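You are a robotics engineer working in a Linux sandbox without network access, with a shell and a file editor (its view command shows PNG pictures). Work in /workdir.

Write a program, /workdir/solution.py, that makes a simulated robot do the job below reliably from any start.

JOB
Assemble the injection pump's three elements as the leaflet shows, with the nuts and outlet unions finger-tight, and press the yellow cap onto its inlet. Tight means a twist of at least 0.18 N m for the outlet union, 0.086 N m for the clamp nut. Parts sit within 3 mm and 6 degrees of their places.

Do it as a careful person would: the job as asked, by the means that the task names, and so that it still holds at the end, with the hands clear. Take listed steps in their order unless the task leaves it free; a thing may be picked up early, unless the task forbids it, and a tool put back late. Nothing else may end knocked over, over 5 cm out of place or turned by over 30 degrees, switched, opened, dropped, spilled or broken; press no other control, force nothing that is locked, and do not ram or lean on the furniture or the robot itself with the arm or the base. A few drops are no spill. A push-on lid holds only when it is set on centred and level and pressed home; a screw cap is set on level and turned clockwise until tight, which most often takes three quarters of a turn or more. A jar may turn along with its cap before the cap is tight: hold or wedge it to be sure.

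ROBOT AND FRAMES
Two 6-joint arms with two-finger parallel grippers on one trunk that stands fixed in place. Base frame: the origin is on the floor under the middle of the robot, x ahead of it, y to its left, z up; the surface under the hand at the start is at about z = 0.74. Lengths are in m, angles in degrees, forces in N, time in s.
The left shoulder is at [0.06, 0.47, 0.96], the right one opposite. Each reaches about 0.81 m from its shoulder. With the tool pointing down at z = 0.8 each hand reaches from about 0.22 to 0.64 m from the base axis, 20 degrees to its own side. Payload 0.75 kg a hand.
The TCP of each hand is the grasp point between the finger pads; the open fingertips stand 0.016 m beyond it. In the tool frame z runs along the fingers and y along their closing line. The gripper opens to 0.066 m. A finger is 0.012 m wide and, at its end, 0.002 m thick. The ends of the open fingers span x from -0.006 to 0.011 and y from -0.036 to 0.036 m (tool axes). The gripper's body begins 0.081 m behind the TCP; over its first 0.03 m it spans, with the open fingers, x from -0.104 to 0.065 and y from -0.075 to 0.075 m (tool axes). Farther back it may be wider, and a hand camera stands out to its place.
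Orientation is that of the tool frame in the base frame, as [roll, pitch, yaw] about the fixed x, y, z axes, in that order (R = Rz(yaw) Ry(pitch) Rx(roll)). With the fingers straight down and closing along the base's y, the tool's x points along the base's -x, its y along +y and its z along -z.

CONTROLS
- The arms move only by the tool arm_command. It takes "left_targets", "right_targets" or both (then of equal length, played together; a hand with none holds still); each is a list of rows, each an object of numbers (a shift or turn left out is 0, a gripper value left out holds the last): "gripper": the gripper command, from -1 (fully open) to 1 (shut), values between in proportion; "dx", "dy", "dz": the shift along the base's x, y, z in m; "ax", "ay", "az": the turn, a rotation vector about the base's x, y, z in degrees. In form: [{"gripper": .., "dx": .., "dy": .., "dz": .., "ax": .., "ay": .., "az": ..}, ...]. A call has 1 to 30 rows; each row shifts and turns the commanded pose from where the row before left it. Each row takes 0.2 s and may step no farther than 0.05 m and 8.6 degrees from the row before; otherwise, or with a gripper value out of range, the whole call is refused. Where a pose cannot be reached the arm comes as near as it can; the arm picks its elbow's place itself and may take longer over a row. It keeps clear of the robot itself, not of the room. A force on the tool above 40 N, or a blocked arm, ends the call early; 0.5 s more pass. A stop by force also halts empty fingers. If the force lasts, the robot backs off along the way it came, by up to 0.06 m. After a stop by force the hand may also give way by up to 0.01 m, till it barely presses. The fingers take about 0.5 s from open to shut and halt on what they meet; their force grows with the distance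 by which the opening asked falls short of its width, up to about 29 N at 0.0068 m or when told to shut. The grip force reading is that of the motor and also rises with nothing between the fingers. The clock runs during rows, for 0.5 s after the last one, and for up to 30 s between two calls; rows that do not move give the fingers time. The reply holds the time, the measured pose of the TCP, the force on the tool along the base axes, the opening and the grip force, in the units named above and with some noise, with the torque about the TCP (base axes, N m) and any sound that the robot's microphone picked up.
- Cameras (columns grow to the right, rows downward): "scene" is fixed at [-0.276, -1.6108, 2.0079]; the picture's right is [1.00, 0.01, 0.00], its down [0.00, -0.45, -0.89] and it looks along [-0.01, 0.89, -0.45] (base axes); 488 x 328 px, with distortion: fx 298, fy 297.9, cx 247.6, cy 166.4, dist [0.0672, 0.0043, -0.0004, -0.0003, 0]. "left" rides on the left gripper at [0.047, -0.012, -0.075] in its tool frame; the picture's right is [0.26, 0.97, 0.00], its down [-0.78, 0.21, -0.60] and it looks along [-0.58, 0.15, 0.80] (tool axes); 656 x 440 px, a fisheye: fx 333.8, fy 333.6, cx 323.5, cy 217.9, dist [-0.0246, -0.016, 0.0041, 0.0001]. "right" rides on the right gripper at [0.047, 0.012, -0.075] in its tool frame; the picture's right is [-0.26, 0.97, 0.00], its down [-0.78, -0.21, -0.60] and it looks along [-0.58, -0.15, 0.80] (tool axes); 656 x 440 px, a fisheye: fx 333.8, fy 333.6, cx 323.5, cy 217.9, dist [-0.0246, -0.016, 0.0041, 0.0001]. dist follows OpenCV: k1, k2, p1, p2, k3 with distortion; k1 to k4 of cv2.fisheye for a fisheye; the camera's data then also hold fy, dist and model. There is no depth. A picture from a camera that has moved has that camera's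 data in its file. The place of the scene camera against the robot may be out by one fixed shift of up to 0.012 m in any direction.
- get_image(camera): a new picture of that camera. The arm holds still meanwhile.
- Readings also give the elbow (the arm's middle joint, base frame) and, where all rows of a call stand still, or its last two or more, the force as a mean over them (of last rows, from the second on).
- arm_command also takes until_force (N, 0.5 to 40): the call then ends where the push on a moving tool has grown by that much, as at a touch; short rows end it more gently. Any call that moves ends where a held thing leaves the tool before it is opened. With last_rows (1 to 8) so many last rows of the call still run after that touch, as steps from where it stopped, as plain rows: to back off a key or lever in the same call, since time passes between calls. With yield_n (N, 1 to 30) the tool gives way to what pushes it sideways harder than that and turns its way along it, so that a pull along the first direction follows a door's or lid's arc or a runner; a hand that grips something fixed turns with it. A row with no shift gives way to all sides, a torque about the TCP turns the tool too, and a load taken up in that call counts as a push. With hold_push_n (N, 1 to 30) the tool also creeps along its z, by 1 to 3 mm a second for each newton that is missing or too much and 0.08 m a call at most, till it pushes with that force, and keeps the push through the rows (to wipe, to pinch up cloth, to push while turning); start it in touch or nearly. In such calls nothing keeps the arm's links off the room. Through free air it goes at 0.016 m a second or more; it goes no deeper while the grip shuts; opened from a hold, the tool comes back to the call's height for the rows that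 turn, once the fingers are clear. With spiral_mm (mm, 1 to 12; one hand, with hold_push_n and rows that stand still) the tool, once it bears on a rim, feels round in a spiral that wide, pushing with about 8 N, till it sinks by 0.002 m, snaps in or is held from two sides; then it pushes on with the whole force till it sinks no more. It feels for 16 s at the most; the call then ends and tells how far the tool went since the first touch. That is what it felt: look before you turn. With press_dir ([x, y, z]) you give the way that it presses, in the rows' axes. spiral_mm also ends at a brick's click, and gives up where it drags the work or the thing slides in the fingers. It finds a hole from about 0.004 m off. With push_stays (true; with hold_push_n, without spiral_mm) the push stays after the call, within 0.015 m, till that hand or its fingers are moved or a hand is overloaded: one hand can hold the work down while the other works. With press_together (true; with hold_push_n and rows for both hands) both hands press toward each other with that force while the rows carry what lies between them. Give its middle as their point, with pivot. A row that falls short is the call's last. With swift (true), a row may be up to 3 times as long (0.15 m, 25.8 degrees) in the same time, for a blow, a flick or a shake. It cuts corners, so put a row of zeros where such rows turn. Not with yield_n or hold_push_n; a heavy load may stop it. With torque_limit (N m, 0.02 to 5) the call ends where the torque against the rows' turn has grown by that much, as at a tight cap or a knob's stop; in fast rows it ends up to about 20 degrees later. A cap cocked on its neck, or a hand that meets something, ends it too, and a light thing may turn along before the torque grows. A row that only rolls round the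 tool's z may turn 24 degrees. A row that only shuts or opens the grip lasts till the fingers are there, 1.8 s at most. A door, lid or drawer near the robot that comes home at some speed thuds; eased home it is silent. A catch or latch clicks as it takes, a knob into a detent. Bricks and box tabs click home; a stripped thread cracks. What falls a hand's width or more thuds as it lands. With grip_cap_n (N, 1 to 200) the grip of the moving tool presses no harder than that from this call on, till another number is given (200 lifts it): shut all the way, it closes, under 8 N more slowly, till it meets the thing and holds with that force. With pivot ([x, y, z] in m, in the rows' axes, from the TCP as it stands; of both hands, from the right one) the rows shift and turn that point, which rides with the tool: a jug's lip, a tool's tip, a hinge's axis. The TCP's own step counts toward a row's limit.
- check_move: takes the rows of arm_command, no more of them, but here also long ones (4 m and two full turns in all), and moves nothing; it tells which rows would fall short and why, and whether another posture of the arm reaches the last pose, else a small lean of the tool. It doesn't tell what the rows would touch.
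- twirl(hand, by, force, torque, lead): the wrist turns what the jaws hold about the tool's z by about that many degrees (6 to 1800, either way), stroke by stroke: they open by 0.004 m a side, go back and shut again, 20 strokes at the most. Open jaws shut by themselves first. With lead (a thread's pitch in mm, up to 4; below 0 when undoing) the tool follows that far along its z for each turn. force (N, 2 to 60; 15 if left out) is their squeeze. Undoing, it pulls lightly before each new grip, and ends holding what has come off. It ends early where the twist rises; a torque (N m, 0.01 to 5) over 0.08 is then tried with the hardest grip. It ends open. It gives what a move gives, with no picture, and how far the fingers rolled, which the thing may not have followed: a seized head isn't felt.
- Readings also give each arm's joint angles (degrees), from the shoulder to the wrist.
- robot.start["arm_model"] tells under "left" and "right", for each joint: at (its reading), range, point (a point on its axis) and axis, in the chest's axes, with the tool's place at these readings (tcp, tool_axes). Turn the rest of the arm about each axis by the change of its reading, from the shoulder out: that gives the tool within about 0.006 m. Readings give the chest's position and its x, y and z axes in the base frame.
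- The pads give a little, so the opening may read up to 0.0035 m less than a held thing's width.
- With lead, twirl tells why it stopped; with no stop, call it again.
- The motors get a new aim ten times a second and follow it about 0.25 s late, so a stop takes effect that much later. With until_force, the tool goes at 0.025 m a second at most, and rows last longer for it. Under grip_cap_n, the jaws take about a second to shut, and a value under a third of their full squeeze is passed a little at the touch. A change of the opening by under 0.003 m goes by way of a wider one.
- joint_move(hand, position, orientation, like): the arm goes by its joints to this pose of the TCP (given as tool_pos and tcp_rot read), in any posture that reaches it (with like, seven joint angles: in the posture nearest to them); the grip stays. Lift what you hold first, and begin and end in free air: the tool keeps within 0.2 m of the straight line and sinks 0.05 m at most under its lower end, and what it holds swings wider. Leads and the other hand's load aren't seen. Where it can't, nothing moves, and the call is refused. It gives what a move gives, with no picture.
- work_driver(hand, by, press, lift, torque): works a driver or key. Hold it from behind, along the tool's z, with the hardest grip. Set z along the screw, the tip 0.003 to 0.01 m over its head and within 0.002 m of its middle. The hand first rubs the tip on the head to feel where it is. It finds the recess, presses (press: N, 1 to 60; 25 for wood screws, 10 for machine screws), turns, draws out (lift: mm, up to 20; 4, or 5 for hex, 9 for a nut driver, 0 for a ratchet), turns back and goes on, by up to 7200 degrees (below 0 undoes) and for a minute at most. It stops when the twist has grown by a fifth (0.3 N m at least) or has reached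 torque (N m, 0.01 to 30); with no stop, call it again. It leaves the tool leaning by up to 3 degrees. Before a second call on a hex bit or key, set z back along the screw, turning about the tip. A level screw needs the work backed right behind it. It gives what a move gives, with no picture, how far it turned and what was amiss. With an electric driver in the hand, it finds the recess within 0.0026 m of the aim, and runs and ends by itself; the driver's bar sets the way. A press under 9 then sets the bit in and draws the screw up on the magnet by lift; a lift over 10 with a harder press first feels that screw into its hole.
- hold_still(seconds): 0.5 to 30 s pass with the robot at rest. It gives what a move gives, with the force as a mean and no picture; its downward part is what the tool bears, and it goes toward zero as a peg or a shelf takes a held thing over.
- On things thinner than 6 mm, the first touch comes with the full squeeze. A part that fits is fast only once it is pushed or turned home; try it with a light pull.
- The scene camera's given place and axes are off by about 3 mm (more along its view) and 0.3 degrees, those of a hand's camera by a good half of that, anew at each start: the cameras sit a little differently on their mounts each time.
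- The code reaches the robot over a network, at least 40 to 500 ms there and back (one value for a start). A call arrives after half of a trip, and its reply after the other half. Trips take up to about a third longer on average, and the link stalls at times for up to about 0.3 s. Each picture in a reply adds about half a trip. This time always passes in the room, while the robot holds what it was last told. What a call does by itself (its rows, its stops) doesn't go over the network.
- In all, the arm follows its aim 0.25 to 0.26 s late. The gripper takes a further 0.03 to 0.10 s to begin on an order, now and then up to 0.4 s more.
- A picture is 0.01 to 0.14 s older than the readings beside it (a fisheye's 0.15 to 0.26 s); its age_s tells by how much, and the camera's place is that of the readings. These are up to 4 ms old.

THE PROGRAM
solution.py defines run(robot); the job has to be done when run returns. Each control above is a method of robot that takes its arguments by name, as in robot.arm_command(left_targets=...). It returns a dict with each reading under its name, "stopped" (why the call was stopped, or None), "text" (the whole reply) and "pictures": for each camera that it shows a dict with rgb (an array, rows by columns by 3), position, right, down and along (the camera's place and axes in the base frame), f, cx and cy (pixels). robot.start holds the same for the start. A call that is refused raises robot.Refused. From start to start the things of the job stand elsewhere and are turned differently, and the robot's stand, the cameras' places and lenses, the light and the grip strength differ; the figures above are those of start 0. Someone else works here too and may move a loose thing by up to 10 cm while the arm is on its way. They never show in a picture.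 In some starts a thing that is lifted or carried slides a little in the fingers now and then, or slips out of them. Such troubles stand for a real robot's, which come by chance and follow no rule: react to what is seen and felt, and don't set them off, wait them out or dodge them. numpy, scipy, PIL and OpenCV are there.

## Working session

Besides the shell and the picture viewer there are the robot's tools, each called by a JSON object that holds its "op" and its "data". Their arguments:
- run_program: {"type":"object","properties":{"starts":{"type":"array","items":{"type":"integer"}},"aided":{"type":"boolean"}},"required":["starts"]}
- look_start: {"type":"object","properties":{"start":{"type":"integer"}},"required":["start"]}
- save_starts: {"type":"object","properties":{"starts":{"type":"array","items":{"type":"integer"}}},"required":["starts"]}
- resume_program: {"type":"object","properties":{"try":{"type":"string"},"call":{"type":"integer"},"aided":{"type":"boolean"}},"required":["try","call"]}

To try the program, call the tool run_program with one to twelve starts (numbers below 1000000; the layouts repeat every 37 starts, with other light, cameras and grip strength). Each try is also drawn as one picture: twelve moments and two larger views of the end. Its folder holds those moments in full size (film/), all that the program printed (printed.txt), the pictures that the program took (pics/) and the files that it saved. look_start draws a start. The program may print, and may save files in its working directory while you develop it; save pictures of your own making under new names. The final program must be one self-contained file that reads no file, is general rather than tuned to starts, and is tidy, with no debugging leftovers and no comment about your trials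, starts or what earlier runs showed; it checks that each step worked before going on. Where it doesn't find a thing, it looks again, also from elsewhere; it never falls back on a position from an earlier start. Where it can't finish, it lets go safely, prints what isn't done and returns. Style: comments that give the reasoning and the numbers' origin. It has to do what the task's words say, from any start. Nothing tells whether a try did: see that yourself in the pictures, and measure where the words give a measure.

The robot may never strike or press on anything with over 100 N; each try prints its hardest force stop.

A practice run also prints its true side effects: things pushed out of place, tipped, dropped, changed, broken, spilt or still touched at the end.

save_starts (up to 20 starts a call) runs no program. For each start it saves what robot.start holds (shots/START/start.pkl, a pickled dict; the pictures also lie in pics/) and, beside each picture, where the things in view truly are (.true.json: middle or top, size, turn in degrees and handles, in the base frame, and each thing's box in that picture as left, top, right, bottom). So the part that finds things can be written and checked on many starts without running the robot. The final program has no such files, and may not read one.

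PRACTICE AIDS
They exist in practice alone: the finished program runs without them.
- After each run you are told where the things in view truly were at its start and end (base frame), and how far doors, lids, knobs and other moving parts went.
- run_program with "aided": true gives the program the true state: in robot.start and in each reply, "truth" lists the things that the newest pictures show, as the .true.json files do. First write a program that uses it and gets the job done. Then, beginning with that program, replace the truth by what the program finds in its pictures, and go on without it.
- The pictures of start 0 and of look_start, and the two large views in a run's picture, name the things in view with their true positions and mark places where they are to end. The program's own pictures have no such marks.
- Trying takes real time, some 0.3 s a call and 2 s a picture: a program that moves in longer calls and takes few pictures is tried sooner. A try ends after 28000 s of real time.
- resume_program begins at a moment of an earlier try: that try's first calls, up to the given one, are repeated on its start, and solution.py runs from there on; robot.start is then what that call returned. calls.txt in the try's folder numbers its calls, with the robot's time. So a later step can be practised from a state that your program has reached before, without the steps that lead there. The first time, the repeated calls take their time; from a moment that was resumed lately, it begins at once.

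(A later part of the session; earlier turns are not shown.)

{"op": "run_program", "data": {"starts": [1,2,3,4,5,6,7,8,9,10,11,12], "aided": true}}

```text
start 1: the program ran to its end; ended at 1785 s after 815 calls; force stops 0; side effects: none; picture: runs/039_start1/film.png
truly, at the start (base frame, m): flanged barrel middle [0.65, 0.363, 0.776], turned -90.0 degrees; valve seat middle [0.551, 0.361, 0.751], turned -93.0 degrees; delivery valve middle [0.495, 0.353, 0.759], turned -90.0 degrees; delivery spring middle [0.488, -0.183, 0.755], turned -84.0 degrees; flanged barrel middle [0.65, 0.305, 0.776], turned -90.0 degrees; valve seat middle [0.443, 0.211, 0.751], turned -110.0 degrees; delivery valve middle [0.495, 0.295, 0.759], turned -90.0 degrees; delivery spring middle [0.503, -0.245, 0.755], turned -83.0 degrees; flanged barrel middle [0.65, 0.247, 0.776], turned -90.0 degrees; valve seat middle [0.564, 0.237, 0.751], turned -118.0 degrees; delivery valve middle [0.495, 0.237, 0.759], turned -90.0 degrees; delivery spring middle [0.491, -0.3, 0.755], turned -83.0 degrees; clamp plate middle [0.65, -0.28, 0.759], turned -90.0 degrees; outlet union middle [0.582, -0.195, 0.769], turned -71.0 degrees; outlet union middle [0.594, -0.276, 0.769], turned -83.0 degrees; outlet union middle [0.569, -0.329, 0.769], turned -93.0 degrees
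truly, at the end (base frame, m): flanged barrel middle [0.565, -0.02, 0.858], turned -89.0 degrees; flanged barrel middle [0.565, 0.03, 0.858], turned -91.0 degrees; flanged barrel middle [0.565, 0.08, 0.858], turned -90.0 degrees; clamp plate middle [0.565, 0.03, 0.873], turned -90.0 degrees; outlet union middle [0.565, 0.08, 0.915], turned -100.0 degrees; outlet union middle [0.565, -0.02, 0.915], turned -20.0 degrees; outlet union middle [0.565, 0.03, 0.909], turned -122.0 degrees; clamp nut middle [0.565, 0.12, 0.889], turned -31.0 degrees; dust cap middle [0.507, 0.102, 0.855], turned -137.0 degrees
clamp nut at y = -90 mm: stopped in row 4 (right hand): the held thing left the tool; the commanded pose is now the measured one
clamp nut at y = -90 mm: stopped in row 1 (right hand): the held thing left the tool; the commanded pose is now the measured one
valve seat at y = 50 mm: the jaws did not close on the valve seat as they should
built 19
wall 2910 (robot 2212) cpu 344 calls 815 pics 115

start 2: the program ran to its end; ended at 1082 s after 473 calls; force stops 0; side effects: none; picture: runs/039_start2/film.png
truly, at the start (base frame, m): flanged barrel middle [0.65, 0.363, 0.776], turned -90.0 degrees; delivery valve middle [0.495, 0.353, 0.759], turned -90.0 degrees; delivery spring middle [0.487, -0.206, 0.755], turned -89.0 degrees; flanged barrel middle [0.65, 0.305, 0.776], turned -90.0 degrees; delivery valve middle [0.495, 0.295, 0.759], turned -90.0 degrees; delivery spring middle [0.501, -0.259, 0.755], turned -94.0 degrees; flanged barrel middle [0.65, 0.247, 0.776], turned -90.0 degrees; valve seat middle [0.545, 0.208, 0.751], turned -97.0 degrees; delivery valve middle [0.495, 0.237, 0.759], turned -90.0 degrees; delivery spring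 middle [0.492, -0.296, 0.755], turned -97.0 degrees; clamp plate middle [0.65, -0.28, 0.759], turned -90.0 degrees; outlet union middle [0.443, -0.076, 0.769], turned -74.0 degrees; outlet union middle [0.595, -0.205, 0.769], turned -71.0 degrees; outlet union middle [0.465, -0.359, 0.769], turned -87.0 degrees; clamp nut middle [0.552, -0.295, 0.746], turned -115.0 degrees
truly, at the end (base frame, m): flanged barrel middle [0.755, -0.308, 0.755], turned -82.0 degrees; delivery valve middle [0.495, 0.353, 0.759], turned -90.0 degrees; flanged barrel middle [0.565, -0.02, 0.858], turned -91.0 degrees; delivery valve middle [0.495, 0.295, 0.759], turned -90.0 degrees; flanged barrel middle [0.565, 0.03, 0.858], turned -89.0 degrees; valve seat middle [0.545, 0.208, 0.751], turned -97.0 degrees; delivery valve middle [0.495, 0.237, 0.759], turned -90.0 degrees; clamp plate middle [0.65, -0.28, 0.759], turned -90.0 degrees; outlet union middle [0.443, -0.076, 0.769], turned -74.0 degrees; outlet union middle [0.595, -0.205, 0.769], turned -71.0 degrees; outlet union middle [0.465, -0.359, 0.769], turned -87.0 degrees; clamp nut middle [0.47, -0.423, 0.746], turned -101.0 degrees; clamp nut middle [0.552, -0.295, 0.746], turned -115.0 degrees; dust cap middle [0.651, 0.455, 0.748], turned -96.0 degrees
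barrel at y = -50 mm: practice drop
barrel at y = 50 mm: no barrel was found
barrel at y = 50 mm: no barrel was found
barrel at y = 50 mm: no barrel was found
FAILED barrel at y = 50 mm Trouble('the barrel at y = 50 mm could not be fitted')
built 2
wall 3232 (robot 1084) cpu 497 calls 473 pics 129

start 3: the program ran to its end; ended at 1540 s after 754 calls; force stops 0; side effects: none; picture: runs/039_start3/film.png
truly, at the start (base frame, m): flanged barrel middle [0.65, 0.363, 0.776], turned -90.0 degrees; valve seat middle [0.443, 0.368, 0.751], turned -72.0 degrees; delivery spring middle [0.497, -0.22, 0.755], turned -89.0 degrees; flanged barrel middle [0.65, 0.305, 0.776], turned -90.0 degrees; valve seat middle [0.547, 0.335, 0.751], turned -101.0 degrees; delivery valve middle [0.495, 0.295, 0.759], turned -90.0 degrees; delivery spring middle [0.494, -0.272, 0.755], turned -96.0 degrees; flanged barrel middle [0.65, 0.247, 0.776], turned -90.0 degrees; valve seat middle [0.559, 0.26, 0.751], turned -123.0 degrees; delivery spring middle [0.495, -0.308, 0.755], turned -90.0 degrees; clamp plate middle [0.65, -0.28, 0.759], turned -90.0 degrees; outlet union middle [0.448, -0.084, 0.769], turned -75.0 degrees; outlet union middle [0.561, -0.241, 0.769], turned -113.0 degrees; outlet union middle [0.575, -0.317, 0.769], turned -64.0 degrees; clamp nut middle [0.455, -0.359, 0.746], turned -54.0 degrees; dust cap middle [0.598, 0.463, 0.748], turned -100.0 degrees
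truly, at the end (base frame, m): flanged barrel middle [0.565, 0.03, 0.858], turned -91.0 degrees; flanged barrel middle [0.565, 0.08, 0.858], turned -90.0 degrees; flanged barrel middle [0.565, -0.02, 0.858], turned -90.0 degrees; clamp plate middle [0.564, 0.029, 0.873], turned -90.0 degrees; outlet union middle [0.565, 0.03, 0.909], turned -78.0 degrees; outlet union middle [0.565, 0.08, 0.915], turned -40.0 degrees; outlet union middle [0.565, -0.02, 0.915], turned -79.0 degrees; clamp nut middle [0.565, 0.12, 0.889], turned -31.0 degrees; dust cap middle [0.507, 0.102, 0.855], turned -141.0 degrees
built 19
wall 2525 (robot 2024) cpu 242 calls 754 pics 105

start 4: the program ran to its end; ended at 1287 s after 616 calls; force stops 0; side effects: none; picture: runs/039_start4/film.png
truly, at the start (base frame, m): flanged barrel middle [0.65, 0.363, 0.776], turned -90.0 degrees; valve seat middle [0.552, 0.343, 0.751], turned -76.0 degrees; delivery valve middle [0.495, 0.353, 0.759], turned -90.0 degrees; delivery spring middle [0.504, -0.183, 0.755], turned -93.0 degrees; flanged barrel middle [0.65, 0.305, 0.776], turned -90.0 degrees; valve seat middle [0.455, 0.253, 0.751], turned -83.0 degrees; delivery valve middle [0.495, 0.295, 0.759], turned -90.0 degrees; delivery spring middle [0.488, -0.221, 0.755], turned -95.0 degrees; flanged barrel middle [0.65, 0.247, 0.776], turned -90.0 degrees; valve seat middle [0.54, 0.225, 0.751], turned -79.0 degrees; delivery valve middle [0.495, 0.237, 0.759], turned -90.0 degrees; delivery spring middle [0.488, -0.258, 0.755], turned -95.0 degrees; clamp plate middle [0.65, -0.28, 0.759], turned -90.0 degrees; outlet union middle [0.585, -0.217, 0.769], turned -91.0 degrees; outlet union middle [0.585, -0.265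, 0.769], turned -106.0 degrees; outlet union middle [0.547, -0.33, 0.769], turned -103.0 degrees
truly, at the end (base frame, m): delivery valve middle [0.495, 0.353, 0.759], turned -90.0 degrees; valve seat middle [0.455, 0.253, 0.751], turned -83.0 degrees; delivery valve middle [0.495, 0.295, 0.759], turned -90.0 degrees; flanged barrel middle [0.731, 0.174, 0.755], turned -103.0 degrees; valve seat middle [0.54, 0.225, 0.751], turned -79.0 degrees; delivery valve middle [0.495, 0.237, 0.759], turned -90.0 degrees; clamp plate middle [0.668, -0.253, 0.752], turned -80.0 degrees; outlet union middle [0.585, -0.217, 0.769], turned -91.0 degrees; outlet union middle [0.585, -0.265, 0.769], turned -106.0 degrees; outlet union middle [0.547, -0.33, 0.769], turned -103.0 degrees; clamp nut middle [0.456, -0.427, 0.746], turned -64.0 degrees; clamp nut middle [0.558, -0.38, 0.746], turned -78.0 degrees; dust cap middle [0.641, 0.438, 0.748], turned -100.0 degrees
barrel at y = 50 mm: practice drop
barrel at y = 50 mm: no barrel was found
barrel at y = 50 mm: no barrel was found
barrel at y = 50 mm: no barrel was found
FAILED barrel at y = 50 mm Trouble('the barrel at y = 50 mm could not be fitted')
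clamp plate: practice drop
clamp plate: no clamp plate was found
clamp plate: no clamp plate was found
clamp plate: no clamp plate was found
FAILED clamp plate Trouble('the clamp plate could not be fitted')
built 2
wall 3568 (robot 1285) cpu 462 calls 616 pics 179

start 5: the program ran to its end; ended at 1647 s after 755 calls; force stops 0; side effects: none; picture: runs/039_start5/film.png
truly, at the start (base frame, m): flanged barrel middle [0.65, 0.363, 0.776], turned -90.0 degrees; valve seat middle [0.457, 0.366, 0.751], turned -77.0 degrees; delivery valve middle [0.495, 0.353, 0.759], turned -90.0 degrees; delivery spring middle [0.487, -0.209, 0.755], turned -96.0 degrees; flanged barrel middle [0.65, 0.305, 0.776], turned -90.0 degrees; valve seat middle [0.574, 0.318, 0.751], turned -70.0 degrees; delivery valve middle [0.495, 0.295, 0.759], turned -90.0 degrees; delivery spring middle [0.497, -0.259, 0.755], turned -79.0 degrees; flanged barrel middle [0.65, 0.247, 0.776], turned -90.0 degrees; valve seat middle [0.555, 0.261, 0.751], turned -52.0 degrees; delivery valve middle [0.495, 0.237, 0.759], turned -90.0 degrees; delivery spring middle [0.503, -0.298, 0.755], turned -85.0 degrees; clamp plate middle [0.65, -0.28, 0.759], turned -90.0 degrees; outlet union middle [0.449, -0.099, 0.769], turned -94.0 degrees; outlet union middle [0.554, -0.223, 0.769], turned -122.0 degrees; outlet union middle [0.579, -0.319, 0.769], turned -94.0 degrees
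truly, at the end (base frame, m): flanged barrel middle [0.565, 0.03, 0.858], turned -91.0 degrees; flanged barrel middle [0.565, 0.08, 0.858], turned -91.0 degrees; clamp plate middle [0.565, 0.03, 0.873], turned -90.0 degrees; outlet union middle [0.565, -0.02, 0.915], turned -140.0 degrees; outlet union middle [0.565, 0.08, 0.915], turned -100.0 degrees; outlet union middle [0.565, 0.03, 0.909], turned -123.0 degrees; clamp nut middle [0.565, 0.12, 0.889], turned 28.0 degrees; dust cap middle [0.507, 0.102, 0.855], turned 178.0 degrees
built 19
wall 2638 (robot 2099) cpu 261 calls 755 pics 106

start 6: the program ran to its end; ended at 865 s after 400 calls; force stops 0; side effects: none; picture: runs/039_start6/film.png
truly, at the start (base frame, m): flanged barrel middle [0.65, 0.363, 0.776], turned -90.0 degrees; valve seat middle [0.459, 0.301, 0.751], turned -68.0 degrees; delivery valve middle [0.495, 0.353, 0.759], turned -90.0 degrees; delivery spring middle [0.5, -0.212, 0.755], turned -83.0 degrees; flanged barrel middle [0.65, 0.305, 0.776], turned -90.0 degrees; valve seat middle [0.466, 0.202, 0.751], turned -95.0 degrees; delivery valve middle [0.495, 0.295, 0.759], turned -90.0 degrees; delivery spring middle [0.498, -0.264, 0.755], turned -95.0 degrees; flanged barrel middle [0.65, 0.247, 0.776], turned -90.0 degrees; valve seat middle [0.649, 0.187, 0.751], turned -118.0 degrees; delivery valve middle [0.495, 0.237, 0.759], turned -90.0 degrees; delivery spring middle [0.495, -0.297, 0.755], turned -86.0 degrees; clamp plate middle [0.65, -0.28, 0.759], turned -90.0 degrees; outlet union middle [0.586, -0.185, 0.769], turned -74.0 degrees; outlet union middle [0.579, -0.258, 0.769], turned -84.0 degrees; outlet union middle [0.442, -0.356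, 0.769], turned -116.0 degrees
truly, at the end (base frame, m): flanged barrel middle [0.565, 0.03, 0.858], turned -90.0 degrees; delivery spring middle [0.5, -0.212, 0.755], turned -83.0 degrees; flanged barrel middle [0.598, 0.339, 0.77], turned -109.0 degrees; valve seat middle [0.466, 0.202, 0.751], turned -95.0 degrees; delivery valve middle [0.495, 0.295, 0.759], turned -90.0 degrees; delivery spring middle [0.498, -0.264, 0.755], turned -95.0 degrees; flanged barrel middle [0.565, -0.02, 0.858], turned -90.0 degrees; valve seat middle [0.649, 0.187, 0.751], turned -118.0 degrees; delivery valve middle [0.495, 0.237, 0.759], turned -90.0 degrees; delivery spring middle [0.495, -0.297, 0.755], turned -86.0 degrees; clamp plate middle [0.565, 0.029, 0.873], turned -90.0 degrees; outlet union middle [0.579, -0.258, 0.769], turned -84.0 degrees; outlet union middle [0.442, -0.356, 0.769], turned -116.0 degrees; clamp nut middle [0.392, -0.316, 0.746], turned -95.0 degrees; clamp nut middle [0.556, -0.312, 0.746], turned -82.0 degrees; dust cap middle [0.659, 0.422, 0.748], turned -57.0 degrees
barrel at y = 50 mm: practice drop
barrel at y = 50 mm: no barrel was found
barrel at y = 50 mm: no barrel was found
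barrel at y = 50 mm: no barrel was found
FAILED barrel at y = 50 mm Trouble('the barrel at y = 50 mm could not be fitted')
built 3
wall 3034 (robot 884) cpu 506 calls 400 pics 110

start 7: the program ran to its end; ended at 1586 s after 784 calls; force stops 0; side effects: none; picture: runs/039_start7/film.png
truly, at the start (base frame, m): flanged barrel middle [0.65, 0.363, 0.776], turned -90.0 degrees; valve seat middle [0.54, 0.36, 0.751], turned -60.0 degrees; delivery valve middle [0.495, 0.353, 0.759], turned -90.0 degrees; delivery spring middle [0.496, -0.192, 0.755], turned -94.0 degrees; flanged barrel middle [0.65, 0.305, 0.776], turned -90.0 degrees; valve seat middle [0.555, 0.288, 0.751], turned -107.0 degrees; delivery valve middle [0.495, 0.295, 0.759], turned -90.0 degrees; delivery spring middle [0.495, -0.265, 0.755], turned -85.0 degrees; flanged barrel middle [0.65, 0.247, 0.776], turned -90.0 degrees; valve seat middle [0.594, 0.235, 0.751], turned -93.0 degrees; delivery valve middle [0.495, 0.237, 0.759], turned -90.0 degrees; delivery spring middle [0.491, -0.32, 0.755], turned -89.0 degrees; clamp plate middle [0.65, -0.28, 0.759], turned -90.0 degrees; outlet union middle [0.444, -0.164, 0.769], turned -96.0 degrees; outlet union middle [0.596, -0.232, 0.769], turned -93.0 degrees; outlet union middle [0.575, -0.298, 0.769], turned -71.0 degrees
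truly, at the end (base frame, m): flanged barrel middle [0.565, 0.03, 0.858], turned -91.0 degrees; flanged barrel middle [0.565, 0.08, 0.858], turned -90.0 degrees; clamp plate middle [0.565, 0.03, 0.873], turned -90.0 degrees; outlet union middle [0.565, 0.08, 0.915], turned -100.0 degrees; outlet union middle [0.565, 0.03, 0.909], turned -124.0 degrees; clamp nut middle [0.565, 0.12, 0.889], turned -30.0 degrees; dust cap middle [0.507, 0.102, 0.855], turned -143.0 degrees
built 19
wall 2870 (robot 2072) cpu 353 calls 784 pics 108

start 8: the program ran to its end; ended at 1042 s after 483 calls; force stops 0; side effects: none; picture: runs/039_start8/film.png
truly, at the start (base frame, m): flanged barrel middle [0.65, 0.363, 0.776], turned -90.0 degrees; valve seat middle [0.455, 0.375, 0.751], turned -54.0 degrees; delivery spring middle [0.487, -0.197, 0.755], turned -85.0 degrees; flanged barrel middle [0.65, 0.305, 0.776], turned -90.0 degrees; valve seat middle [0.44, 0.306, 0.751], turned -63.0 degrees; delivery valve middle [0.495, 0.295, 0.759], turned -90.0 degrees; delivery spring middle [0.5, -0.226, 0.755], turned -82.0 degrees; flanged barrel middle [0.65, 0.247, 0.776], turned -90.0 degrees; valve seat middle [0.451, 0.145, 0.751], turned -90.0 degrees; delivery valve middle [0.495, 0.237, 0.759], turned -90.0 degrees; delivery spring middle [0.503, -0.299, 0.755], turned -88.0 degrees; clamp plate middle [0.65, -0.28, 0.759], turned -90.0 degrees; outlet union middle [0.594, -0.196, 0.769], turned -93.0 degrees; outlet union middle [0.451, -0.139, 0.769], turned -54.0 degrees; outlet union middle [0.584, -0.33, 0.769], turned -115.0 degrees; clamp nut middle [0.433, -0.311, 0.746], turned -111.0 degrees
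truly, at the end (base frame, m): flanged barrel middle [0.828, 0.166, 0.755], turned 128.0 degrees; valve seat middle [0.455, 0.375, 0.751], turned -54.0 degrees; delivery valve middle [0.495, 0.353, 0.759], turned -90.0 degrees; flanged barrel middle [0.565, -0.02, 0.858], turned -90.0 degrees; valve seat middle [0.44, 0.306, 0.751], turned -63.0 degrees; delivery valve middle [0.495, 0.295, 0.759], turned -90.0 degrees; flanged barrel middle [0.565, 0.03, 0.858], turned -90.0 degrees; valve seat middle [0.451, 0.145, 0.751], turned -90.0 degrees; delivery valve middle [0.495, 0.237, 0.759], turned -90.0 degrees; clamp plate middle [0.65, -0.28, 0.759], turned -90.0 degrees; outlet union middle [0.594, -0.196, 0.769], turned -93.0 degrees; outlet union middle [0.451, -0.139, 0.769], turned -54.0 degrees; outlet union middle [0.584, -0.33, 0.769], turned -115.0 degrees; clamp nut middle [0.635, -0.429, 0.746], turned -122.0 degrees
barrel at y = -50 mm: practice drop
barrel at y = 50 mm: no barrel was found
barrel at y = 50 mm: no barrel was found
barrel at y = 50 mm: no barrel was found
FAILED barrel at y = 50 mm Trouble('the barrel at y = 50 mm could not be fitted')
built 2
wall 3340 (robot 1096) cpu 587 calls 483 pics 131

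start 9: the program ran to its end; ended at 2363 s after 1112 calls; force stops 2, the hardest at 41 N; side effects: none; picture: runs/039_start9/film.png
truly, at the start (base frame, m): flanged barrel middle [0.65, 0.363, 0.776], turned -90.0 degrees; valve seat middle [0.551, 0.346, 0.751], turned -89.0 degrees; delivery valve middle [0.495, 0.353, 0.759], turned -90.0 degrees; delivery spring middle [0.503, -0.197, 0.755], turned -97.0 degrees; flanged barrel middle [0.65, 0.305, 0.776], turned -90.0 degrees; valve seat middle [0.455, 0.242, 0.751], turned -85.0 degrees; delivery valve middle [0.495, 0.295, 0.759], turned -90.0 degrees; delivery spring middle [0.499, -0.258, 0.755], turned -91.0 degrees; flanged barrel middle [0.65, 0.247, 0.776], turned -90.0 degrees; valve seat middle [0.481, 0.2, 0.751], turned -59.0 degrees; delivery valve middle [0.495, 0.237, 0.759], turned -90.0 degrees; delivery spring middle [0.488, -0.294, 0.755], turned -97.0 degrees; clamp plate middle [0.65, -0.28, 0.759], turned -90.0 degrees; outlet union middle [0.558, -0.216, 0.769], turned -74.0 degrees; outlet union middle [0.544, -0.275, 0.769], turned -94.0 degrees; outlet union middle [0.539, -0.326, 0.769], turned -86.0 degrees
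truly, at the end (base frame, m): flanged barrel middle [0.565, -0.02, 0.858], turned -90.0 degrees; delivery valve middle [0.565, 0.08, 0.896], turned -73.0 degrees; delivery spring middle [0.565, 0.08, 0.912], turned -57.0 degrees; flanged barrel middle [0.565, 0.03, 0.858], turned -91.0 degrees; valve seat middle [0.565, -0.02, 0.885], turned -61.0 degrees; delivery valve middle [0.566, -0.019, 0.896], turned -72.0 degrees; flanged barrel middle [0.565, 0.08, 0.858], turned -91.0 degrees; valve seat middle [0.565, 0.08, 0.885], turned -15.0 degrees; delivery spring middle [0.567, -0.019, 0.912], turned -127.0 degrees; clamp plate middle [0.565, 0.029, 0.873], turned -90.0 degrees; outlet union middle [0.565, 0.03, 0.909], turned -121.0 degrees; outlet union middle [0.544, -0.275, 0.769], turned -94.0 degrees; outlet union middle [0.349, -0.002, 0.753], turned -62.0 degrees; clamp nut middle [0.378, 0.025, 0.748], turned -16.0 degrees; clamp nut middle [0.565, -0.06, 0.881], turned -62.0 degrees
clamp nut at y = -90 mm: stopped in row 4 (right hand): the held thing left the tool; the commanded pose is now the measured one
clamp nut at y = 90 mm: the jaws did not close on the clamp nut as they should
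clamp nut at y = 90 mm: stopped in row 1 (left hand): the force on the tool passed its limit at 41 N (the readings are from after the stop); the commanded pose is now the measured one
clamp nut at y = 90 mm: stopped in row 1 (left hand): the force on the tool passed its limit at 40 N (the readings are from after the stop); the commanded pose is now the measured one
clamp nut at y = 90 mm: the clamp nut is no longer where it was
clamp nut at y = 90 mm: no clamp nut was found
clamp nut at y = 90 mm: no clamp nut was found
clamp nut at y = 90 mm: no clamp nut was found
FAILED clamp nut at y = 90 mm Trouble('the clamp nut at y = 90 mm could not be fitted')
outlet union at y = 0 mm: the outlet union is no longer where it was
built 15
wall 3923 (robot 2818) cpu 689 calls 1112 pics 223

start 10: the program ran to its end; ended at 1578 s after 811 calls; force stops 0; side effects: none; picture: runs/039_start10/film.png
truly, at the start (base frame, m): flanged barrel middle [0.65, 0.363, 0.776], turned -90.0 degrees; valve seat middle [0.573, 0.333, 0.751], turned -93.0 degrees; delivery valve middle [0.495, 0.353, 0.759], turned -90.0 degrees; delivery spring middle [0.493, -0.202, 0.755], turned -86.0 degrees; flanged barrel middle [0.65, 0.305, 0.776], turned -90.0 degrees; valve seat middle [0.56, 0.277, 0.751], turned -84.0 degrees; delivery spring middle [0.499, -0.239, 0.755], turned -90.0 degrees; flanged barrel middle [0.65, 0.247, 0.776], turned -90.0 degrees; valve seat middle [0.591, 0.225, 0.751], turned -115.0 degrees; clamp plate middle [0.65, -0.28, 0.759], turned -90.0 degrees; outlet union middle [0.576, -0.204, 0.769], turned -122.0 degrees; outlet union middle [0.582, -0.282, 0.769], turned -98.0 degrees; outlet union middle [0.454, -0.36, 0.769], turned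 -101.0 degrees; dust cap middle [0.462, 0.328, 0.748], turned -84.0 degrees
truly, at the end (base frame, m): flanged barrel middle [0.565, -0.02, 0.858], turned -90.0 degrees; valve seat middle [0.565, -0.02, 0.885], turned -151.0 degrees; delivery valve middle [0.566, 0.03, 0.896], turned -159.0 degrees; delivery spring middle [0.493, -0.202, 0.755], turned -86.0 degrees; flanged barrel middle [0.815, 0.282, 0.755], turned 122.0 degrees; valve seat middle [0.56, 0.277, 0.751], turned -84.0 degrees; delivery valve middle [0.565, -0.021, 0.896], turned -140.0 degrees; delivery spring middle [0.499, -0.239, 0.755], turned -90.0 degrees; flanged barrel middle [0.565, 0.03, 0.858], turned -89.0 degrees; valve seat middle [0.565, 0.03, 0.885], turned -95.0 degrees; delivery valve middle [0.526, 0.148, 0.756], turned 150.0 degrees; delivery spring middle [0.495, -0.298, 0.755], turned -115.0 degrees; clamp plate middle [0.564, 0.03, 0.873], turned -90.0 degrees; outlet union middle [0.576, -0.204, 0.769], turned -122.0 degrees; outlet union middle [0.582, -0.282, 0.769], turned -98.0 degrees; outlet union middle [0.454, -0.36, 0.769], turned -101.0 degrees
barrel at y = 0 mm: practice drop
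barrel at y = 50 mm: no barrel was found
barrel at y = 50 mm: no barrel was found
barrel at y = 50 mm: no barrel was found
FAILED barrel at y = 50 mm Trouble('the barrel at y = 50 mm could not be fitted')
clamp nut at y = 90 mm: the jaws did not close on the clamp nut as they should
clamp nut at y = 90 mm: practice drop
delivery valve at y = 0 mm: practice drop
built 9
wall 3018 (robot 1668) cpu 735 calls 811 pics 206

start 11: the program ran to its end; ended at 1625 s after 753 calls; force stops 0; side effects: none; picture: runs/039_start11/film.png
truly, at the start (base frame, m): flanged barrel middle [0.65, 0.363, 0.776], turned -90.0 degrees; valve seat middle [0.446, 0.301, 0.751], turned -65.0 degrees; delivery valve middle [0.495, 0.353, 0.759], turned -90.0 degrees; delivery spring middle [0.494, -0.206, 0.755], turned -88.0 degrees; flanged barrel middle [0.65, 0.305, 0.776], turned -90.0 degrees; valve seat middle [0.445, 0.187, 0.751], turned -110.0 degrees; delivery spring middle [0.488, -0.269, 0.755], turned -97.0 degrees; flanged barrel middle [0.65, 0.247, 0.776], turned -90.0 degrees; valve seat middle [0.519, 0.197, 0.751], turned -83.0 degrees; delivery valve middle [0.495, 0.237, 0.759], turned -90.0 degrees; delivery spring middle [0.486, -0.301, 0.755], turned -90.0 degrees; clamp plate middle [0.65, -0.28, 0.759], turned -90.0 degrees; outlet union middle [0.581, -0.172, 0.769], turned -93.0 degrees; outlet union middle [0.587, -0.275, 0.769], turned -108.0 degrees; outlet union middle [0.586, -0.339, 0.769], turned -102.0 degrees; clamp nut middle [0.452, -0.404, 0.746], turned -103.0 degrees
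truly, at the end (base frame, m): flanged barrel middle [0.565, 0.03, 0.858], turned -91.0 degrees; flanged barrel middle [0.565, 0.08, 0.858], turned -89.0 degrees; clamp plate middle [0.565, 0.029, 0.873], turned -90.0 degrees; outlet union middle [0.565, 0.08, 0.915], turned -100.0 degrees; outlet union middle [0.565, 0.03, 0.909], turned -123.0 degrees; clamp nut middle [0.565, 0.12, 0.889], turned -30.0 degrees; dust cap middle [0.507, 0.102, 0.855], turned -94.0 degrees
built 19
wall 2670 (robot 2034) cpu 271 calls 753 pics 106

start 12: the program ran to its end; ended at 862 s after 400 calls; force stops 0; side effects: none; picture: runs/039_start12/film.png
truly, at the start (base frame, m): flanged barrel middle [0.65, 0.363, 0.776], turned -90.0 degrees; valve seat middle [0.515, 0.394, 0.751], turned -52.0 degrees; delivery valve middle [0.495, 0.353, 0.759], turned -90.0 degrees; delivery spring middle [0.496, -0.202, 0.755], turned -87.0 degrees; flanged barrel middle [0.65, 0.305, 0.776], turned -90.0 degrees; valve seat middle [0.538, 0.299, 0.751], turned -90.0 degrees; delivery valve middle [0.495, 0.295, 0.759], turned -90.0 degrees; delivery spring middle [0.49, -0.279, 0.755], turned -95.0 degrees; flanged barrel middle [0.65, 0.247, 0.776], turned -90.0 degrees; valve seat middle [0.572, 0.228, 0.751], turned -119.0 degrees; delivery valve middle [0.495, 0.237, 0.759], turned -90.0 degrees; delivery spring middle [0.495, -0.308, 0.755], turned -90.0 degrees; clamp plate middle [0.65, -0.28, 0.759], turned -90.0 degrees; outlet union middle [0.574, -0.2, 0.769], turned -119.0 degrees; outlet union middle [0.582, -0.282, 0.769], turned -82.0 degrees; outlet union middle [0.57, -0.333, 0.769], turned -100.0 degrees
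truly, at the end (base frame, m): delivery valve middle [0.495, 0.353, 0.759], turned -90.0 degrees; flanged barrel middle [0.565, 0.03, 0.858], turned -89.0 degrees; delivery valve middle [0.495, 0.295, 0.759], turned -90.0 degrees; flanged barrel middle [0.673, 0.21, 0.755], turned 129.0 degrees; delivery valve middle [0.495, 0.237, 0.759], turned -90.0 degrees; delivery spring middle [0.495, -0.308, 0.755], turned -90.0 degrees; clamp plate middle [0.65, -0.28, 0.759], turned -90.0 degrees; outlet union middle [0.574, -0.2, 0.769], turned -119.0 degrees; outlet union middle [0.582, -0.282, 0.769], turned -82.0 degrees; outlet union middle [0.57, -0.333, 0.769], turned -100.0 degrees; clamp nut middle [0.429, -0.354, 0.746], turned -100.0 degrees; dust cap middle [0.672, 0.433, 0.748], turned -52.0 degrees
barrel at y = 50 mm: stopped in row 17 (left hand): the held thing left the tool; the commanded pose is now the measured one
barrel at y = 50 mm: practice drop
barrel at y = 50 mm: no barrel was found
barrel at y = 50 mm: no barrel was found
barrel at y = 50 mm: no barrel was found
FAILED barrel at y = 50 mm Trouble('the barrel at y = 50 mm could not be fitted')
built 2
wall 3079 (robot 910) cpu 424 calls 400 pics 110
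```

```bash
cd /workdir/runs; for n in 1 9 12; do echo "#### $n"; grep -n -B9 -A12 -E "TROUBLE" 039_start$n/notes.txt | cut -c1-170 | head -${L:-75}; done
```

```text
#### 1
148-290 ~ 1.66 [13.0] [2.0] -0.10 -0.0246 T-
149-292 ~ 1.45 [13.0] [7.0] -0.21 0.0262 T-
150-294 ~ 1.25 [13.0] [2.0] 0.58 0.13 T-
151-296 ~ 1.04 [13.0] [4.0] -0.19 -0.16 T-
152-298 ~ 0.83 [13.0] [5.0] 1.26 -0.0663 T-
153-303 ~ 0.62 [12.8 12.8 12.8 12.8] [-9.0 4.0 2.0 7.0] -0.81 -0.69 T-
154-308 ~ 0.41 [12.8 12.8 12.8 12.8] [-8.0 4.0 1.0 3.0] -0.43 -0.29 T-
155-313 ~ 0.20 [12.7 12.7 12.7 12.7] [-8.0 2.0 2.0 16.0] -0.44 -0.07 T-
156-317 !! arm_command None stopped in row 4 (right hand): the held thing left the tool; the commanded pose is now the measured one []
157:317 TROUBLE lib.Trouble: stopped in row 4 (right hand): the held thing left the tool; the commanded pose is now the measured one ['mount', 'attempt', 'fasten', 'faste
158-317 == ck trouble317 call 317 t 684.00 wall 960
159-322 pump [-0.7 -1.3 2.0 0.0 0.1 -0.1] 0.74 910
160-322 locate [-0.7 0.5 0.7 0.9 -0.4 -5.6] 0.76 149 T-
161-328 !! arm_command None stopped in row 1 (right hand): the held thing left the tool; the commanded pose is now the measured one []
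162:328 TROUBLE lib.Trouble: stopped in row 1 (right hand): the held thing left the tool; the commanded pose is now the measured one ['mount', 'attempt', 'settle', 'settl
163-328 == ck trouble328 call 328 t 704.10 wall 981
164-333 pump [-0.9 -1.8 2.0 -0.1 0.2 -0.1] 0.74 825
165-333 locate [-0.6 0.5 0.5 0.8 0.1 -4.7] 0.73 150 T-
166-339 ~ tight -0.53 [12.9 13.4 14.7] [-6.0 34.0 12.0] 0.41 T-
167-344 pump [-0.5 -1.1 1.9 -0.1 0.0 -0.1] 0.72 852
168-344 locate [-0.4 0.4 0.5 0.1 -0.1 -6.7] 0.75 125 T-
169-344 == ck p04 call 344 t 730.10 wall 1017
170-344 ----- clamp nut at y = 90 mm
171-344 plan -inf
172-344 fetch right clamp nut 11.97 10.00 59.48 0.0078 0.0151
173-347 inspect [-0.7 0.4 0.9 0.0 0.0 0.7] 0.73 143 T[-0.3 0.1 0.6] y-89 t0 z-123
174-348 hone [0.7 0.5 -1.2 0.1 -0.3 0.1]
--
231-435 pump [-0.4 -0.1 1.2 0.2 0.0 -0.1] 0.61 751
232-435 locate [-0.2 0.1 0.0 -0.4 -0.5 0.0] 0.80 81 T[-0.3 0.0 -1.0] y-104 t0 z11
233-435 == ck p07 call 435 t 931.10 wall 1334
234-435 ----- valve seat at y = 50 mm
235-435 plan 10.74
236-435 fetch left valve seat 10.74 25.00 -40.52 0.0142 0.0151
237-438 inspect [-0.2 0.6 0.5 0.0 0.0 0.0] 0.82 146 T[-1.9 -1.3 -0.7] y-110 t0 z-123
238-439 hone [0.9 -0.3 -1.1 -0.1 -0.2 0.2]
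239-441 closed 0.00 [-1.4 0.5 0.9 0.1 0.4 -0.2]
240:441 TROUBLE lib.Trouble: the jaws did not close on the valve seat as they should ['mount', 'attempt', 'bring', 'fetch']
241-441 == ck trouble441 call 441 t 947.80 wall 1358
242-455   candidate valve seat 0.91 [431.4 277.8 751.4] 0.0054 T[-1.6 -1.1 0.5] y-114 t0 z-123
243-455 found valve seat 0.91 [431.4 277.8 751.4]
244-455   candidate valve seat 0.85 [431.3 275.5 750.6] 175.92 T[-1.5 1.2 1.3] y-114 t0 z-123
245-455   candidate valve seat 0.66 [479.8 137.6 749.5] 101.26 T--
246-455   candidate valve seat 0.57 [475.9 345.2 749.4] 98.45 T[-45.4 -68.9 2.6] y-114 t0 z-123
247-455   candidate valve seat 0.54 [511.8 166.9 749.4] 99.35 T--
248-455 plan 10.64
249-455 fetch left valve seat 10.64 25.00 -40.52 0.0054 0.0151
250-458 inspect [0.9 0.5 0.7 0.0 0.0 0.0] 0.83 146 T[-2.5 -1.6 -0.2] y-114 t0 z-123
251-459 hone [0.6 0.3 -0.6 -0.1 -0.1 -0.3]
252-461 closed 13.50 [-0.7 -0.7 0.5 0.0 0.2 0.3]
#### 9
131-270 ~ 1.66 [13.2] [4.0] -0.58 0.92 T-
132-272 ~ 1.45 [13.1] [3.0] 0.54 1.21 T-
133-274 ~ 1.25 [13.1] [4.0] 0.10 0.94 T-
134-276 ~ 1.04 [13.2] [7.0] -0.31 0.89 T-
135-278 ~ 0.83 [13.1] [-1.0] 0.0434 1.05 T-
136-283 ~ 0.62 [13.1 13.1 13.1 13.1] [4.0 8.0 0.0 5.0] 0.44 1.03 T-
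137-288 ~ 0.41 [13.2 13.2 13.2 13.2] [-11.0 2.0 -1.0 9.0] -0.31 0.81 T-
138-293 ~ 0.20 [13.1 13.2 13.2 13.2] [-12.0 5.0 0.0 10.0] -0.21 0.96 T-
139-297 !! arm_command None stopped in row 4 (right hand): the held thing left the tool; the commanded pose is now the measured one []
140:297 TROUBLE lib.Trouble: stopped in row 4 (right hand): the held thing left the tool; the commanded pose is now the measured one ['mount', 'attempt', 'fasten', 'faste
141-297 == ck trouble297 call 297 t 616.10 wall 902
142-302 pump [-0.9 -1.8 1.0 -0.2 -0.1 0.1] 0.66 819
143-302 locate [-0.4 0.3 0.3 0.4 0.1 -1.5] 0.72 148 T-
144-307 ~ tight -0.68 [13.6 14.3] [-8.0 16.0] -0.81 T-
145-312 pump [-1.0 -2.0 0.6 -0.2 0.0 0.1] 0.66 657
146-312 locate [-0.3 0.3 0.5 0.5 -0.1 -1.7] 0.69 127 T-
147-312 == ck p04 call 312 t 638.70 wall 929
148-312 ----- clamp nut at y = 90 mm
149-312 plan -inf
150-312 fetch right clamp nut 11.71 10.00 59.59 0.0098 0.07
151-315 inspect [0.4 -0.2 0.2 0.0 0.0 -5.1] 0.72 139 T[1.0 1.2 1.5] y-84 t0 z-123
152-316 hone [0.6 0.3 -0.6 0.0 -0.2 0.3]
153-318 closed 0.00 [-0.3 -0.6 0.7 0.0 0.1 -0.3]
154:318 TROUBLE lib.Trouble: the jaws did not close on the clamp nut as they should ['mount', 'attempt', 'bring', 'fetch']
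155-318 == ck trouble318 call 318 t 659.50 wall 955
156-332   candidate clamp nut 1.03 [419.4 -298.2 745.3] 177.51 T[4.3 3.4 0.5] y-80 t0 z-123
157-332 found clamp nut 1.03 [419.4 -298.2 745.3]
158-332   candidate clamp nut 0.98 [421.4 -296.4 745.3] 0.0009 T[2.4 1.6 0.5] y-80 t0 z-123
159-332   candidate clamp nut 0.63 [476.5 -246.9 748.0] 101.05 T[-52.4 -48.4 -2.2] y-80 t0 z-123
160-332 plan -inf
161-332 fetch right clamp nut -7.98 155.00 109.59 177.51 104.00
162-335 inspect [3.3 2.7 -0.7 0.0 0.5 0.0] 0.60 67 T[1.1 0.7 1.2] y-80 t0 z-123
163-336 hone [-0.5 1.0 -2.0 0.1 -0.2 -0.3]
164-337 hone [0.3 0.1 -0.8 -0.1 -0.3 -0.1]
165-339 closed 14.90 [-0.5 -0.2 0.9 0.1 0.4 0.1]
166-342 in hand [-1.4 -0.1 -7.4 0.0 0.0 -0.1] 0.37 94 T[1.2 0.3 8.6] y-80 t1 z-83
--
175-430   candidate clamp nut 0.63 [482.3 271.9 748.4] 102.02 T--
176-430 found clamp nut 0.63 [482.3 271.9 748.4]
177-430   candidate clamp nut 0.59 [482.4 315.2 747.7] 101.93 T--
178-430 plan -inf
179-431 fetch left clamp nut -14.60 75.00 179.59 102.02 103.93
180-435 inspect [-0.7 -0.6 0.3 0.4 -2.2 0.0] 0.58 139 T-
181-436 hone [2.2 -3.1 -4.1 0.0 0.1 -0.1]
182-437 hone [2.2 -3.2 -3.9 0.1 0.1 0.0]
183-438 !! arm_command None stopped in row 1 (left hand): the force on the tool passed its limit at 41 N (the readings are from after the stop); the commanded pose is now
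184:438 TROUBLE lib.Trouble: stopped in row 1 (left hand): the force on the tool passed its limit at 41 N (the readings are from after the stop); the commanded pose is no
185-438 == ck trouble438 call 438 t 930.60 wall 1453
186-441 plan -inf
187-441 fetch left clamp nut -14.25 75.00 179.59 104.26 103.93
188-444 inspect [0.2 -4.1 0.5 0.3 -2.7 0.0] 0.59 141 T-
189-445 hone [3.2 -3.1 -4.1 0.1 -0.1 0.0]
190-446 !! arm_command None stopped in row 1 (left hand): the force on the tool passed its limit at 40 N (the readings are from after the stop); the commanded pose is now
191:446 TROUBLE lib.Trouble: stopped in row 1 (left hand): the force on the tool passed its limit at 40 N (the readings are from after the stop); the commanded pose is no
192-446 == ck trouble446 call 446 t 962.40 wall 1518
193-449 plan -inf
194-449 fetch left clamp nut -14.75 90.00 179.59 106.93 103.93
195-452 inspect [-3.3 -2.2 -1.1 0.4 14.7 -0.3] 0.37 141 T-
196:452 TROUBLE lib.Trouble: the clamp nut is no longer where it was ['mount', 'attempt', 'bring', 'fetch', 'inspect']
197-452 == ck trouble452 call 452 t 986.90 wall 1565
198-467   candidate clamp nut 0.59 [480.4 294.8 747.9] 103.88 T--
199-467   candidate clamp nut 0.47 [480.2 268.4 748.0] 103.98 T--
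200-491   candidate clamp nut 0.47 [709.7 158.3 745.9] 178.80 T--
201-528   candidate clamp nut 0.47 [709.7 158.3 745.9] 178.80 T--
202:528 TROUBLE lib.Trouble: no clamp nut was found ['mount', 'attempt', 'bring']
203-528 == ck trouble528 call 528 t 1116.80 wall 1816
204-567   candidate clamp nut 0.39 [482.7 272.9 747.6] 104.54 T--
205-604   candidate clamp nut 0.39 [482.7 272.9 747.6] 104.54 T--
206:604 TROUBLE lib.Trouble: no clamp nut was found ['mount', 'attempt', 'bring']
207-604 == ck trouble604 call 604 t 1266.60 wall 2119
208-619   candidate clamp nut 0.47 [482.6 269.9 747.9] 102.64 T--
209-643   candidate clamp nut 0.55 [482.9 290.5 748.2] 103.55 T--
210-643   candidate clamp nut 0.47 [709.9 157.9 745.9] 179.45 T--
211-680   candidate clamp nut 0.55 [482.9 290.5 748.2] 103.55 T--
212:680 TROUBLE lib.Trouble: no clamp nut was found ['mount', 'attempt', 'bring']
#### 12
43-127 locate [0.5 -0.2 0.6 0.2 -0.3 0.7] 0.62 218 T[-0.4 0.7 -0.2] y-89 t0 z-35
44-127 == ck p01 call 127 t 228.20 wall 458
45-127 ----- barrel at y = 50 mm
46-127 plan 10.99
47-127 fetch left barrel 10.99 30.00 -50.09 0.0354 0.0163
48-130 inspect [-0.2 -0.9 0.0 0.0 -0.1 0.1] 0.70 226 T[-0.4 -0.4 -1.5] y-90 t0 z-117
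49-131 hone [0.4 -0.9 -0.1 -0.2 -0.4 0.2]
50-133 closed 29.00 [-0.5 1.4 0.2 0.3 0.4 -0.5]
51-134 !! arm_command None stopped in row 17 (left hand): the held thing left the tool; the commanded pose is now the measured one []
52:134 TROUBLE lib.Trouble: stopped in row 17 (left hand): the held thing left the tool; the commanded pose is now the measured one ['mount', 'attempt', 'bring', 'fetch',
53-134 == ck trouble134 call 134 t 246.10 wall 475
54-150   candidate barrel 0.86 [653.9 244.5 777.3] 0.0366 T[-0.9 -0.7 -1.1] y-103 t0 z-117
55-150 found barrel 0.86 [653.9 244.5 777.3]
56-150   candidate barrel 0.63 [656.4 241.7 770.9] 0.0024 T[-3.3 2.0 5.3] y-103 t0 z-117
57-150 plan 10.61
58-150 fetch left barrel 10.61 30.00 -50.09 0.0366 0.0163
59-153 inspect [-0.4 -0.7 0.2 0.0 -0.1 -0.1] 0.65 228 T[-0.4 0.0 -1.3] y-103 t0 z-117
60-154 hone [-0.6 -1.2 -2.4 0.0 0.2 -0.3]
61-155 hone [0.1 -0.5 1.0 0.0 0.2 0.2]
62-157 closed 28.90 [-0.1 1.3 -1.2 0.1 -0.1 -0.3]
63-160 in hand [0.3 -0.3 0.6 -1.0 -0.7 -0.7] 0.59 363 T[0.0 0.1 -2.7] y-103 t1 z-79
64-161 !! arm_command thud None []
65-161 DROP barrel [580.7 96.3 977.4]
66:161 TROUBLE lib.Trouble: practice drop ['mount', 'attempt', 'insert', 'insert', 'travel', 'follow']
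67-161 == ck trouble161 call 161 t 318.10 wall 696
68:239 TROUBLE lib.Trouble: no barrel was found ['mount', 'attempt', 'bring']
69-239 == ck trouble239 call 239 t 460.30 wall 1622
70:317 TROUBLE lib.Trouble: no barrel was found ['mount', 'attempt', 'bring']
71-317 == ck trouble317 call 317 t 641.10 wall 2550
72:395 TROUBLE lib.Trouble: no barrel was found ['mount', 'attempt', 'bring']
73-395 == ck trouble395 call 395 t 820.20 wall 3053
74-395 FAILED Traceback (most recent call last):
75-  File "/workdir/dev/harness.py", line 108, in full
76-    try: B.mount(place)
77-         ~~~~~~~^^^^^^^
78-  File "/workdir/lib.py", line 1850, in mount
79-    raise Trouble('the %s could not be fitted' % place.name)
80-lib.Trouble: the barrel at y = 50 mm could not be fitted
81-
```

```bash
cd /workdir/runs; grep -H -B3 -E "left the tool|slipped" 03[5-8]_start*/notes.txt | grep -v -E "TROUBLE|== ck" | cut -c1-200 | head -70; echo; grep -H -E "DROP|thud" 039*/notes.txt | cut -c1-120
```

```text
038_start1/notes.txt-275 ~ 1.41 [12.9] [4.0] 0.38 T-
038_start1/notes.txt-277 ~ 1.20 [13.0] [6.0] -0.23 T-
038_start1/notes.txt-279 ~ 0.99 [13.7] [37.0] -0.0452 T-
038_start1/notes.txt:281 !! arm_command None stopped in row 15 (right hand): the held thing left the tool; the commanded pose is now the measured one []
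--
038_start1/notes.txt-1565 !! arm_command None stopped in row 4 (left hand): the force on the tool passed its limit at 40 N (the readings are from after the stop); the commanded pose is now the measure
038_start1/notes.txt:1566 !! joint_move None stopped (left hand): the held thing left the tool; the commanded pose is now the measured one []
--
038_start10/notes.txt-78 hone [1.0 0.2 -0.6 -0.1 -0.3 0.0]
038_start10/notes.txt-80 closed 28.40 [-1.3 0.2 0.4 0.2 0.5 0.0]
038_start10/notes.txt-83 in hand [1.6 -0.6 0.0 -0.3 -1.3 1.1] 0.66 324 T[1.2 -1.1 -1.8] y-90 t1 z-82
038_start10/notes.txt:84 !! arm_command None stopped in row 14 (left hand): the held thing left the tool; the commanded pose is now the measured one []
--
038_start10/notes.txt-736 ~ 0.99 [7.1] [29.0] 5.81 T-
038_start10/notes.txt-741 pump [-0.5 -0.8 1.0 -0.2 0.0 0.1] 0.61 440
038_start10/notes.txt-741 locate [0.0 0.5 0.0 0.7 -0.8 -11.2] 0.65 140 T--
038_start10/notes.txt:746 !! arm_command None stopped in row 4 (right hand): the held thing left the tool; the commanded pose is now the measured one []
--
038_start10/notes.txt-920 ~ 0.78 [0.3] [8.0] 4.13 T[0.6 1.8 -3.2] y-135 t0 z13
038_start10/notes.txt-925 pump [-0.5 -0.7 1.7 -0.1 0.0 0.1] 0.66 384
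038_start10/notes.txt-925 locate [0.3 0.6 0.0 -0.3 -2.6 45.9] 0.63 129 T[0.3 0.2 -2.3] y-135 t0 z13
038_start10/notes.txt:928 !! arm_command None stopped in row 11 (right hand): the held thing left the tool; the commanded pose is now the measured one []
--
038_start11/notes.txt-224 watched [0.8 0.3 2.7 0.1 -1.3 0.1] 0.29 T[0.0 -1.3 -6.9] y-91 t20 z2
038_start11/notes.txt:228 !! arm_command None stopped in row 17 (right hand): the held thing left the tool; the commanded pose is now the measured one []
--
038_start11/notes.txt-1414 !! arm_command None stopped in row 2 (left hand): the force on the tool passed its limit at 40 N (the readings are from after the stop); the commanded pose is now the measur
038_start11/notes.txt:1415 !! joint_move None stopped (left hand): the held thing left the tool; the commanded pose is now the measured one []
--
038_start12/notes.txt-265 ~ 1.62 [13.1] [5.0] 1.72 T-
038_start12/notes.txt-267 ~ 1.41 [13.1] [9.0] 1.62 T-
038_start12/notes.txt-269 ~ 1.20 [13.1] [10.0] 1.43 T-
038_start12/notes.txt:271 !! arm_command None stopped in row 15 (right hand): the held thing left the tool; the commanded pose is now the measured one []
--
038_start3/notes.txt-181 watched [1.0 0.9 -3.8 -0.5 0.9 0.3] 0.28 T[2.8 -1.8 -4.0] y-99 t14 z4
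038_start3/notes.txt:185 !! arm_command None stopped in row 5 (right hand): the held thing left the tool; the commanded pose is now the measured one []
--
038_start4/notes.txt-274 ~ 1.62 [13.1] [7.0] 1.10 T-
038_start4/notes.txt-276 ~ 1.41 [13.2] [6.0] 0.50 T-
038_start4/notes.txt-278 ~ 1.20 [12.9] [17.0] 0.92 T-
038_start4/notes.txt:280 !! arm_command None stopped in row 15 (right hand): the held thing left the tool; the commanded pose is now the measured one []
--
038_start5/notes.txt-101 inspect [-0.6 0.2 0.2 0.0 0.0 0.3] 0.66 215 T[0.3 -0.6 -0.6] y-90 t0 z-117
038_start5/notes.txt-102 hone [0.8 -0.3 -0.6 0.1 0.0 0.0]
038_start5/notes.txt-104 closed 29.20 [-0.8 0.9 0.3 0.2 -0.2 -0.3]
038_start5/notes.txt:105 !! arm_command None stopped in row 14 (left hand): the held thing left the tool; the commanded pose is now the measured one []
--
038_start5/notes.txt-224 ~ 8.49 [0.0] [3.0] 11.56 T-
038_start5/notes.txt-229 pump [0.1 0.4 1.2 0.1 0.0 0.0] 0.60 586
038_start5/notes.txt-229 locate [1.0 -0.2 7.5 -0.1 -2.1 8.2] 0.68 135 T[-0.9 -0.1 -1.0] y-51 t0 z20
038_start5/notes.txt:232 !! arm_command None stopped in row 11 (right hand): the held thing left the tool; the commanded pose is now the measured one []
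--
038_start5/notes.txt-642 ~ 1.41 [13.0] [3.0] 2.46 T[0.0 -0.1 -0.3] y115 t0 z13
038_start5/notes.txt-644 ~ 1.20 [13.0] [10.0] 2.99 T[0.0 -0.1 -1.3] y55 t0 z13
038_start5/notes.txt-646 ~ 0.99 [13.5] [33.0] 2.98 T[0.0 -0.1 -1.3] y6 t0 z13
038_start5/notes.txt:648 !! arm_command None stopped in row 15 (left hand): the held thing left the tool; the commanded pose is now the measured one []
--
038_start5/notes.txt-1613 hone [0.5 -0.5 -0.3 -0.1 -0.7 0.0]
038_start5/notes.txt-1615 closed 25.30 [-0.5 0.3 0.5 0.1 0.8 0.0]
038_start5/notes.txt-1618 in hand [0.7 0.2 0.3 0.1 -0.6 -0.4] 0.55 326 T[-0.2 0.2 -0.6] y-62 t1 z-85
038_start5/notes.txt:1619 !! arm_command None stopped in row 12 (left hand): the held thing left the tool; the commanded pose is now the measured one []
--
038_start6/notes.txt-269 ~ 1.62 [12.8] [11.0] 2.80 T-
038_start6/notes.txt-271 ~ 1.41 [12.9] [12.0] 1.79 T-
038_start6/notes.txt-273 ~ 1.20 [12.9] [8.0] 3.09 T-
038_start6/notes.txt:275 !! arm_command None stopped in row 15 (right hand): the held thing left the tool; the commanded pose is now the measured one []
--
038_start8/notes.txt-291 ~ 1.41 [13.0] [7.0] 1.54 T-
038_start8/notes.txt-293 ~ 1.20 [13.0] [5.0] 1.75 T-
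038_start8/notes.txt-295 ~ 0.99 [5.2] [15.0] 5.33 T-

039_start10/notes.txt:113 DROP barrel [631.7 156.0 956.9]
039_start10/notes.txt:552 !! arm_command thud None []
039_start10/notes.txt:552 DROP clamp nut [566.4 116.3 939.2]
039_start10/notes.txt:704 DROP delivery valve [570.4 96.0 992.7]
039_start12/notes.txt:161 !! arm_command thud None []
039_start12/notes.txt:161 DROP barrel [580.7 96.3 977.4]
039_start2/notes.txt:85 !! arm_command thud None []
039_start2/notes.txt:85 DROP barrel [572.0 -16.9 971.6]
039_start4/notes.txt:135 !! arm_command thud None []
039_start4/notes.txt:135 DROP barrel [573.6 85.9 976.7]
039_start4/notes.txt:383 DROP clamp plate [651.1 -197.0 897.5]
039_start6/notes.txt:137 DROP barrel [647.8 287.9 884.3]
039_start8/notes.txt:85 !! arm_command thud None []
039_start8/notes.txt:85 DROP barrel [631.5 132.2 1006.2]
```

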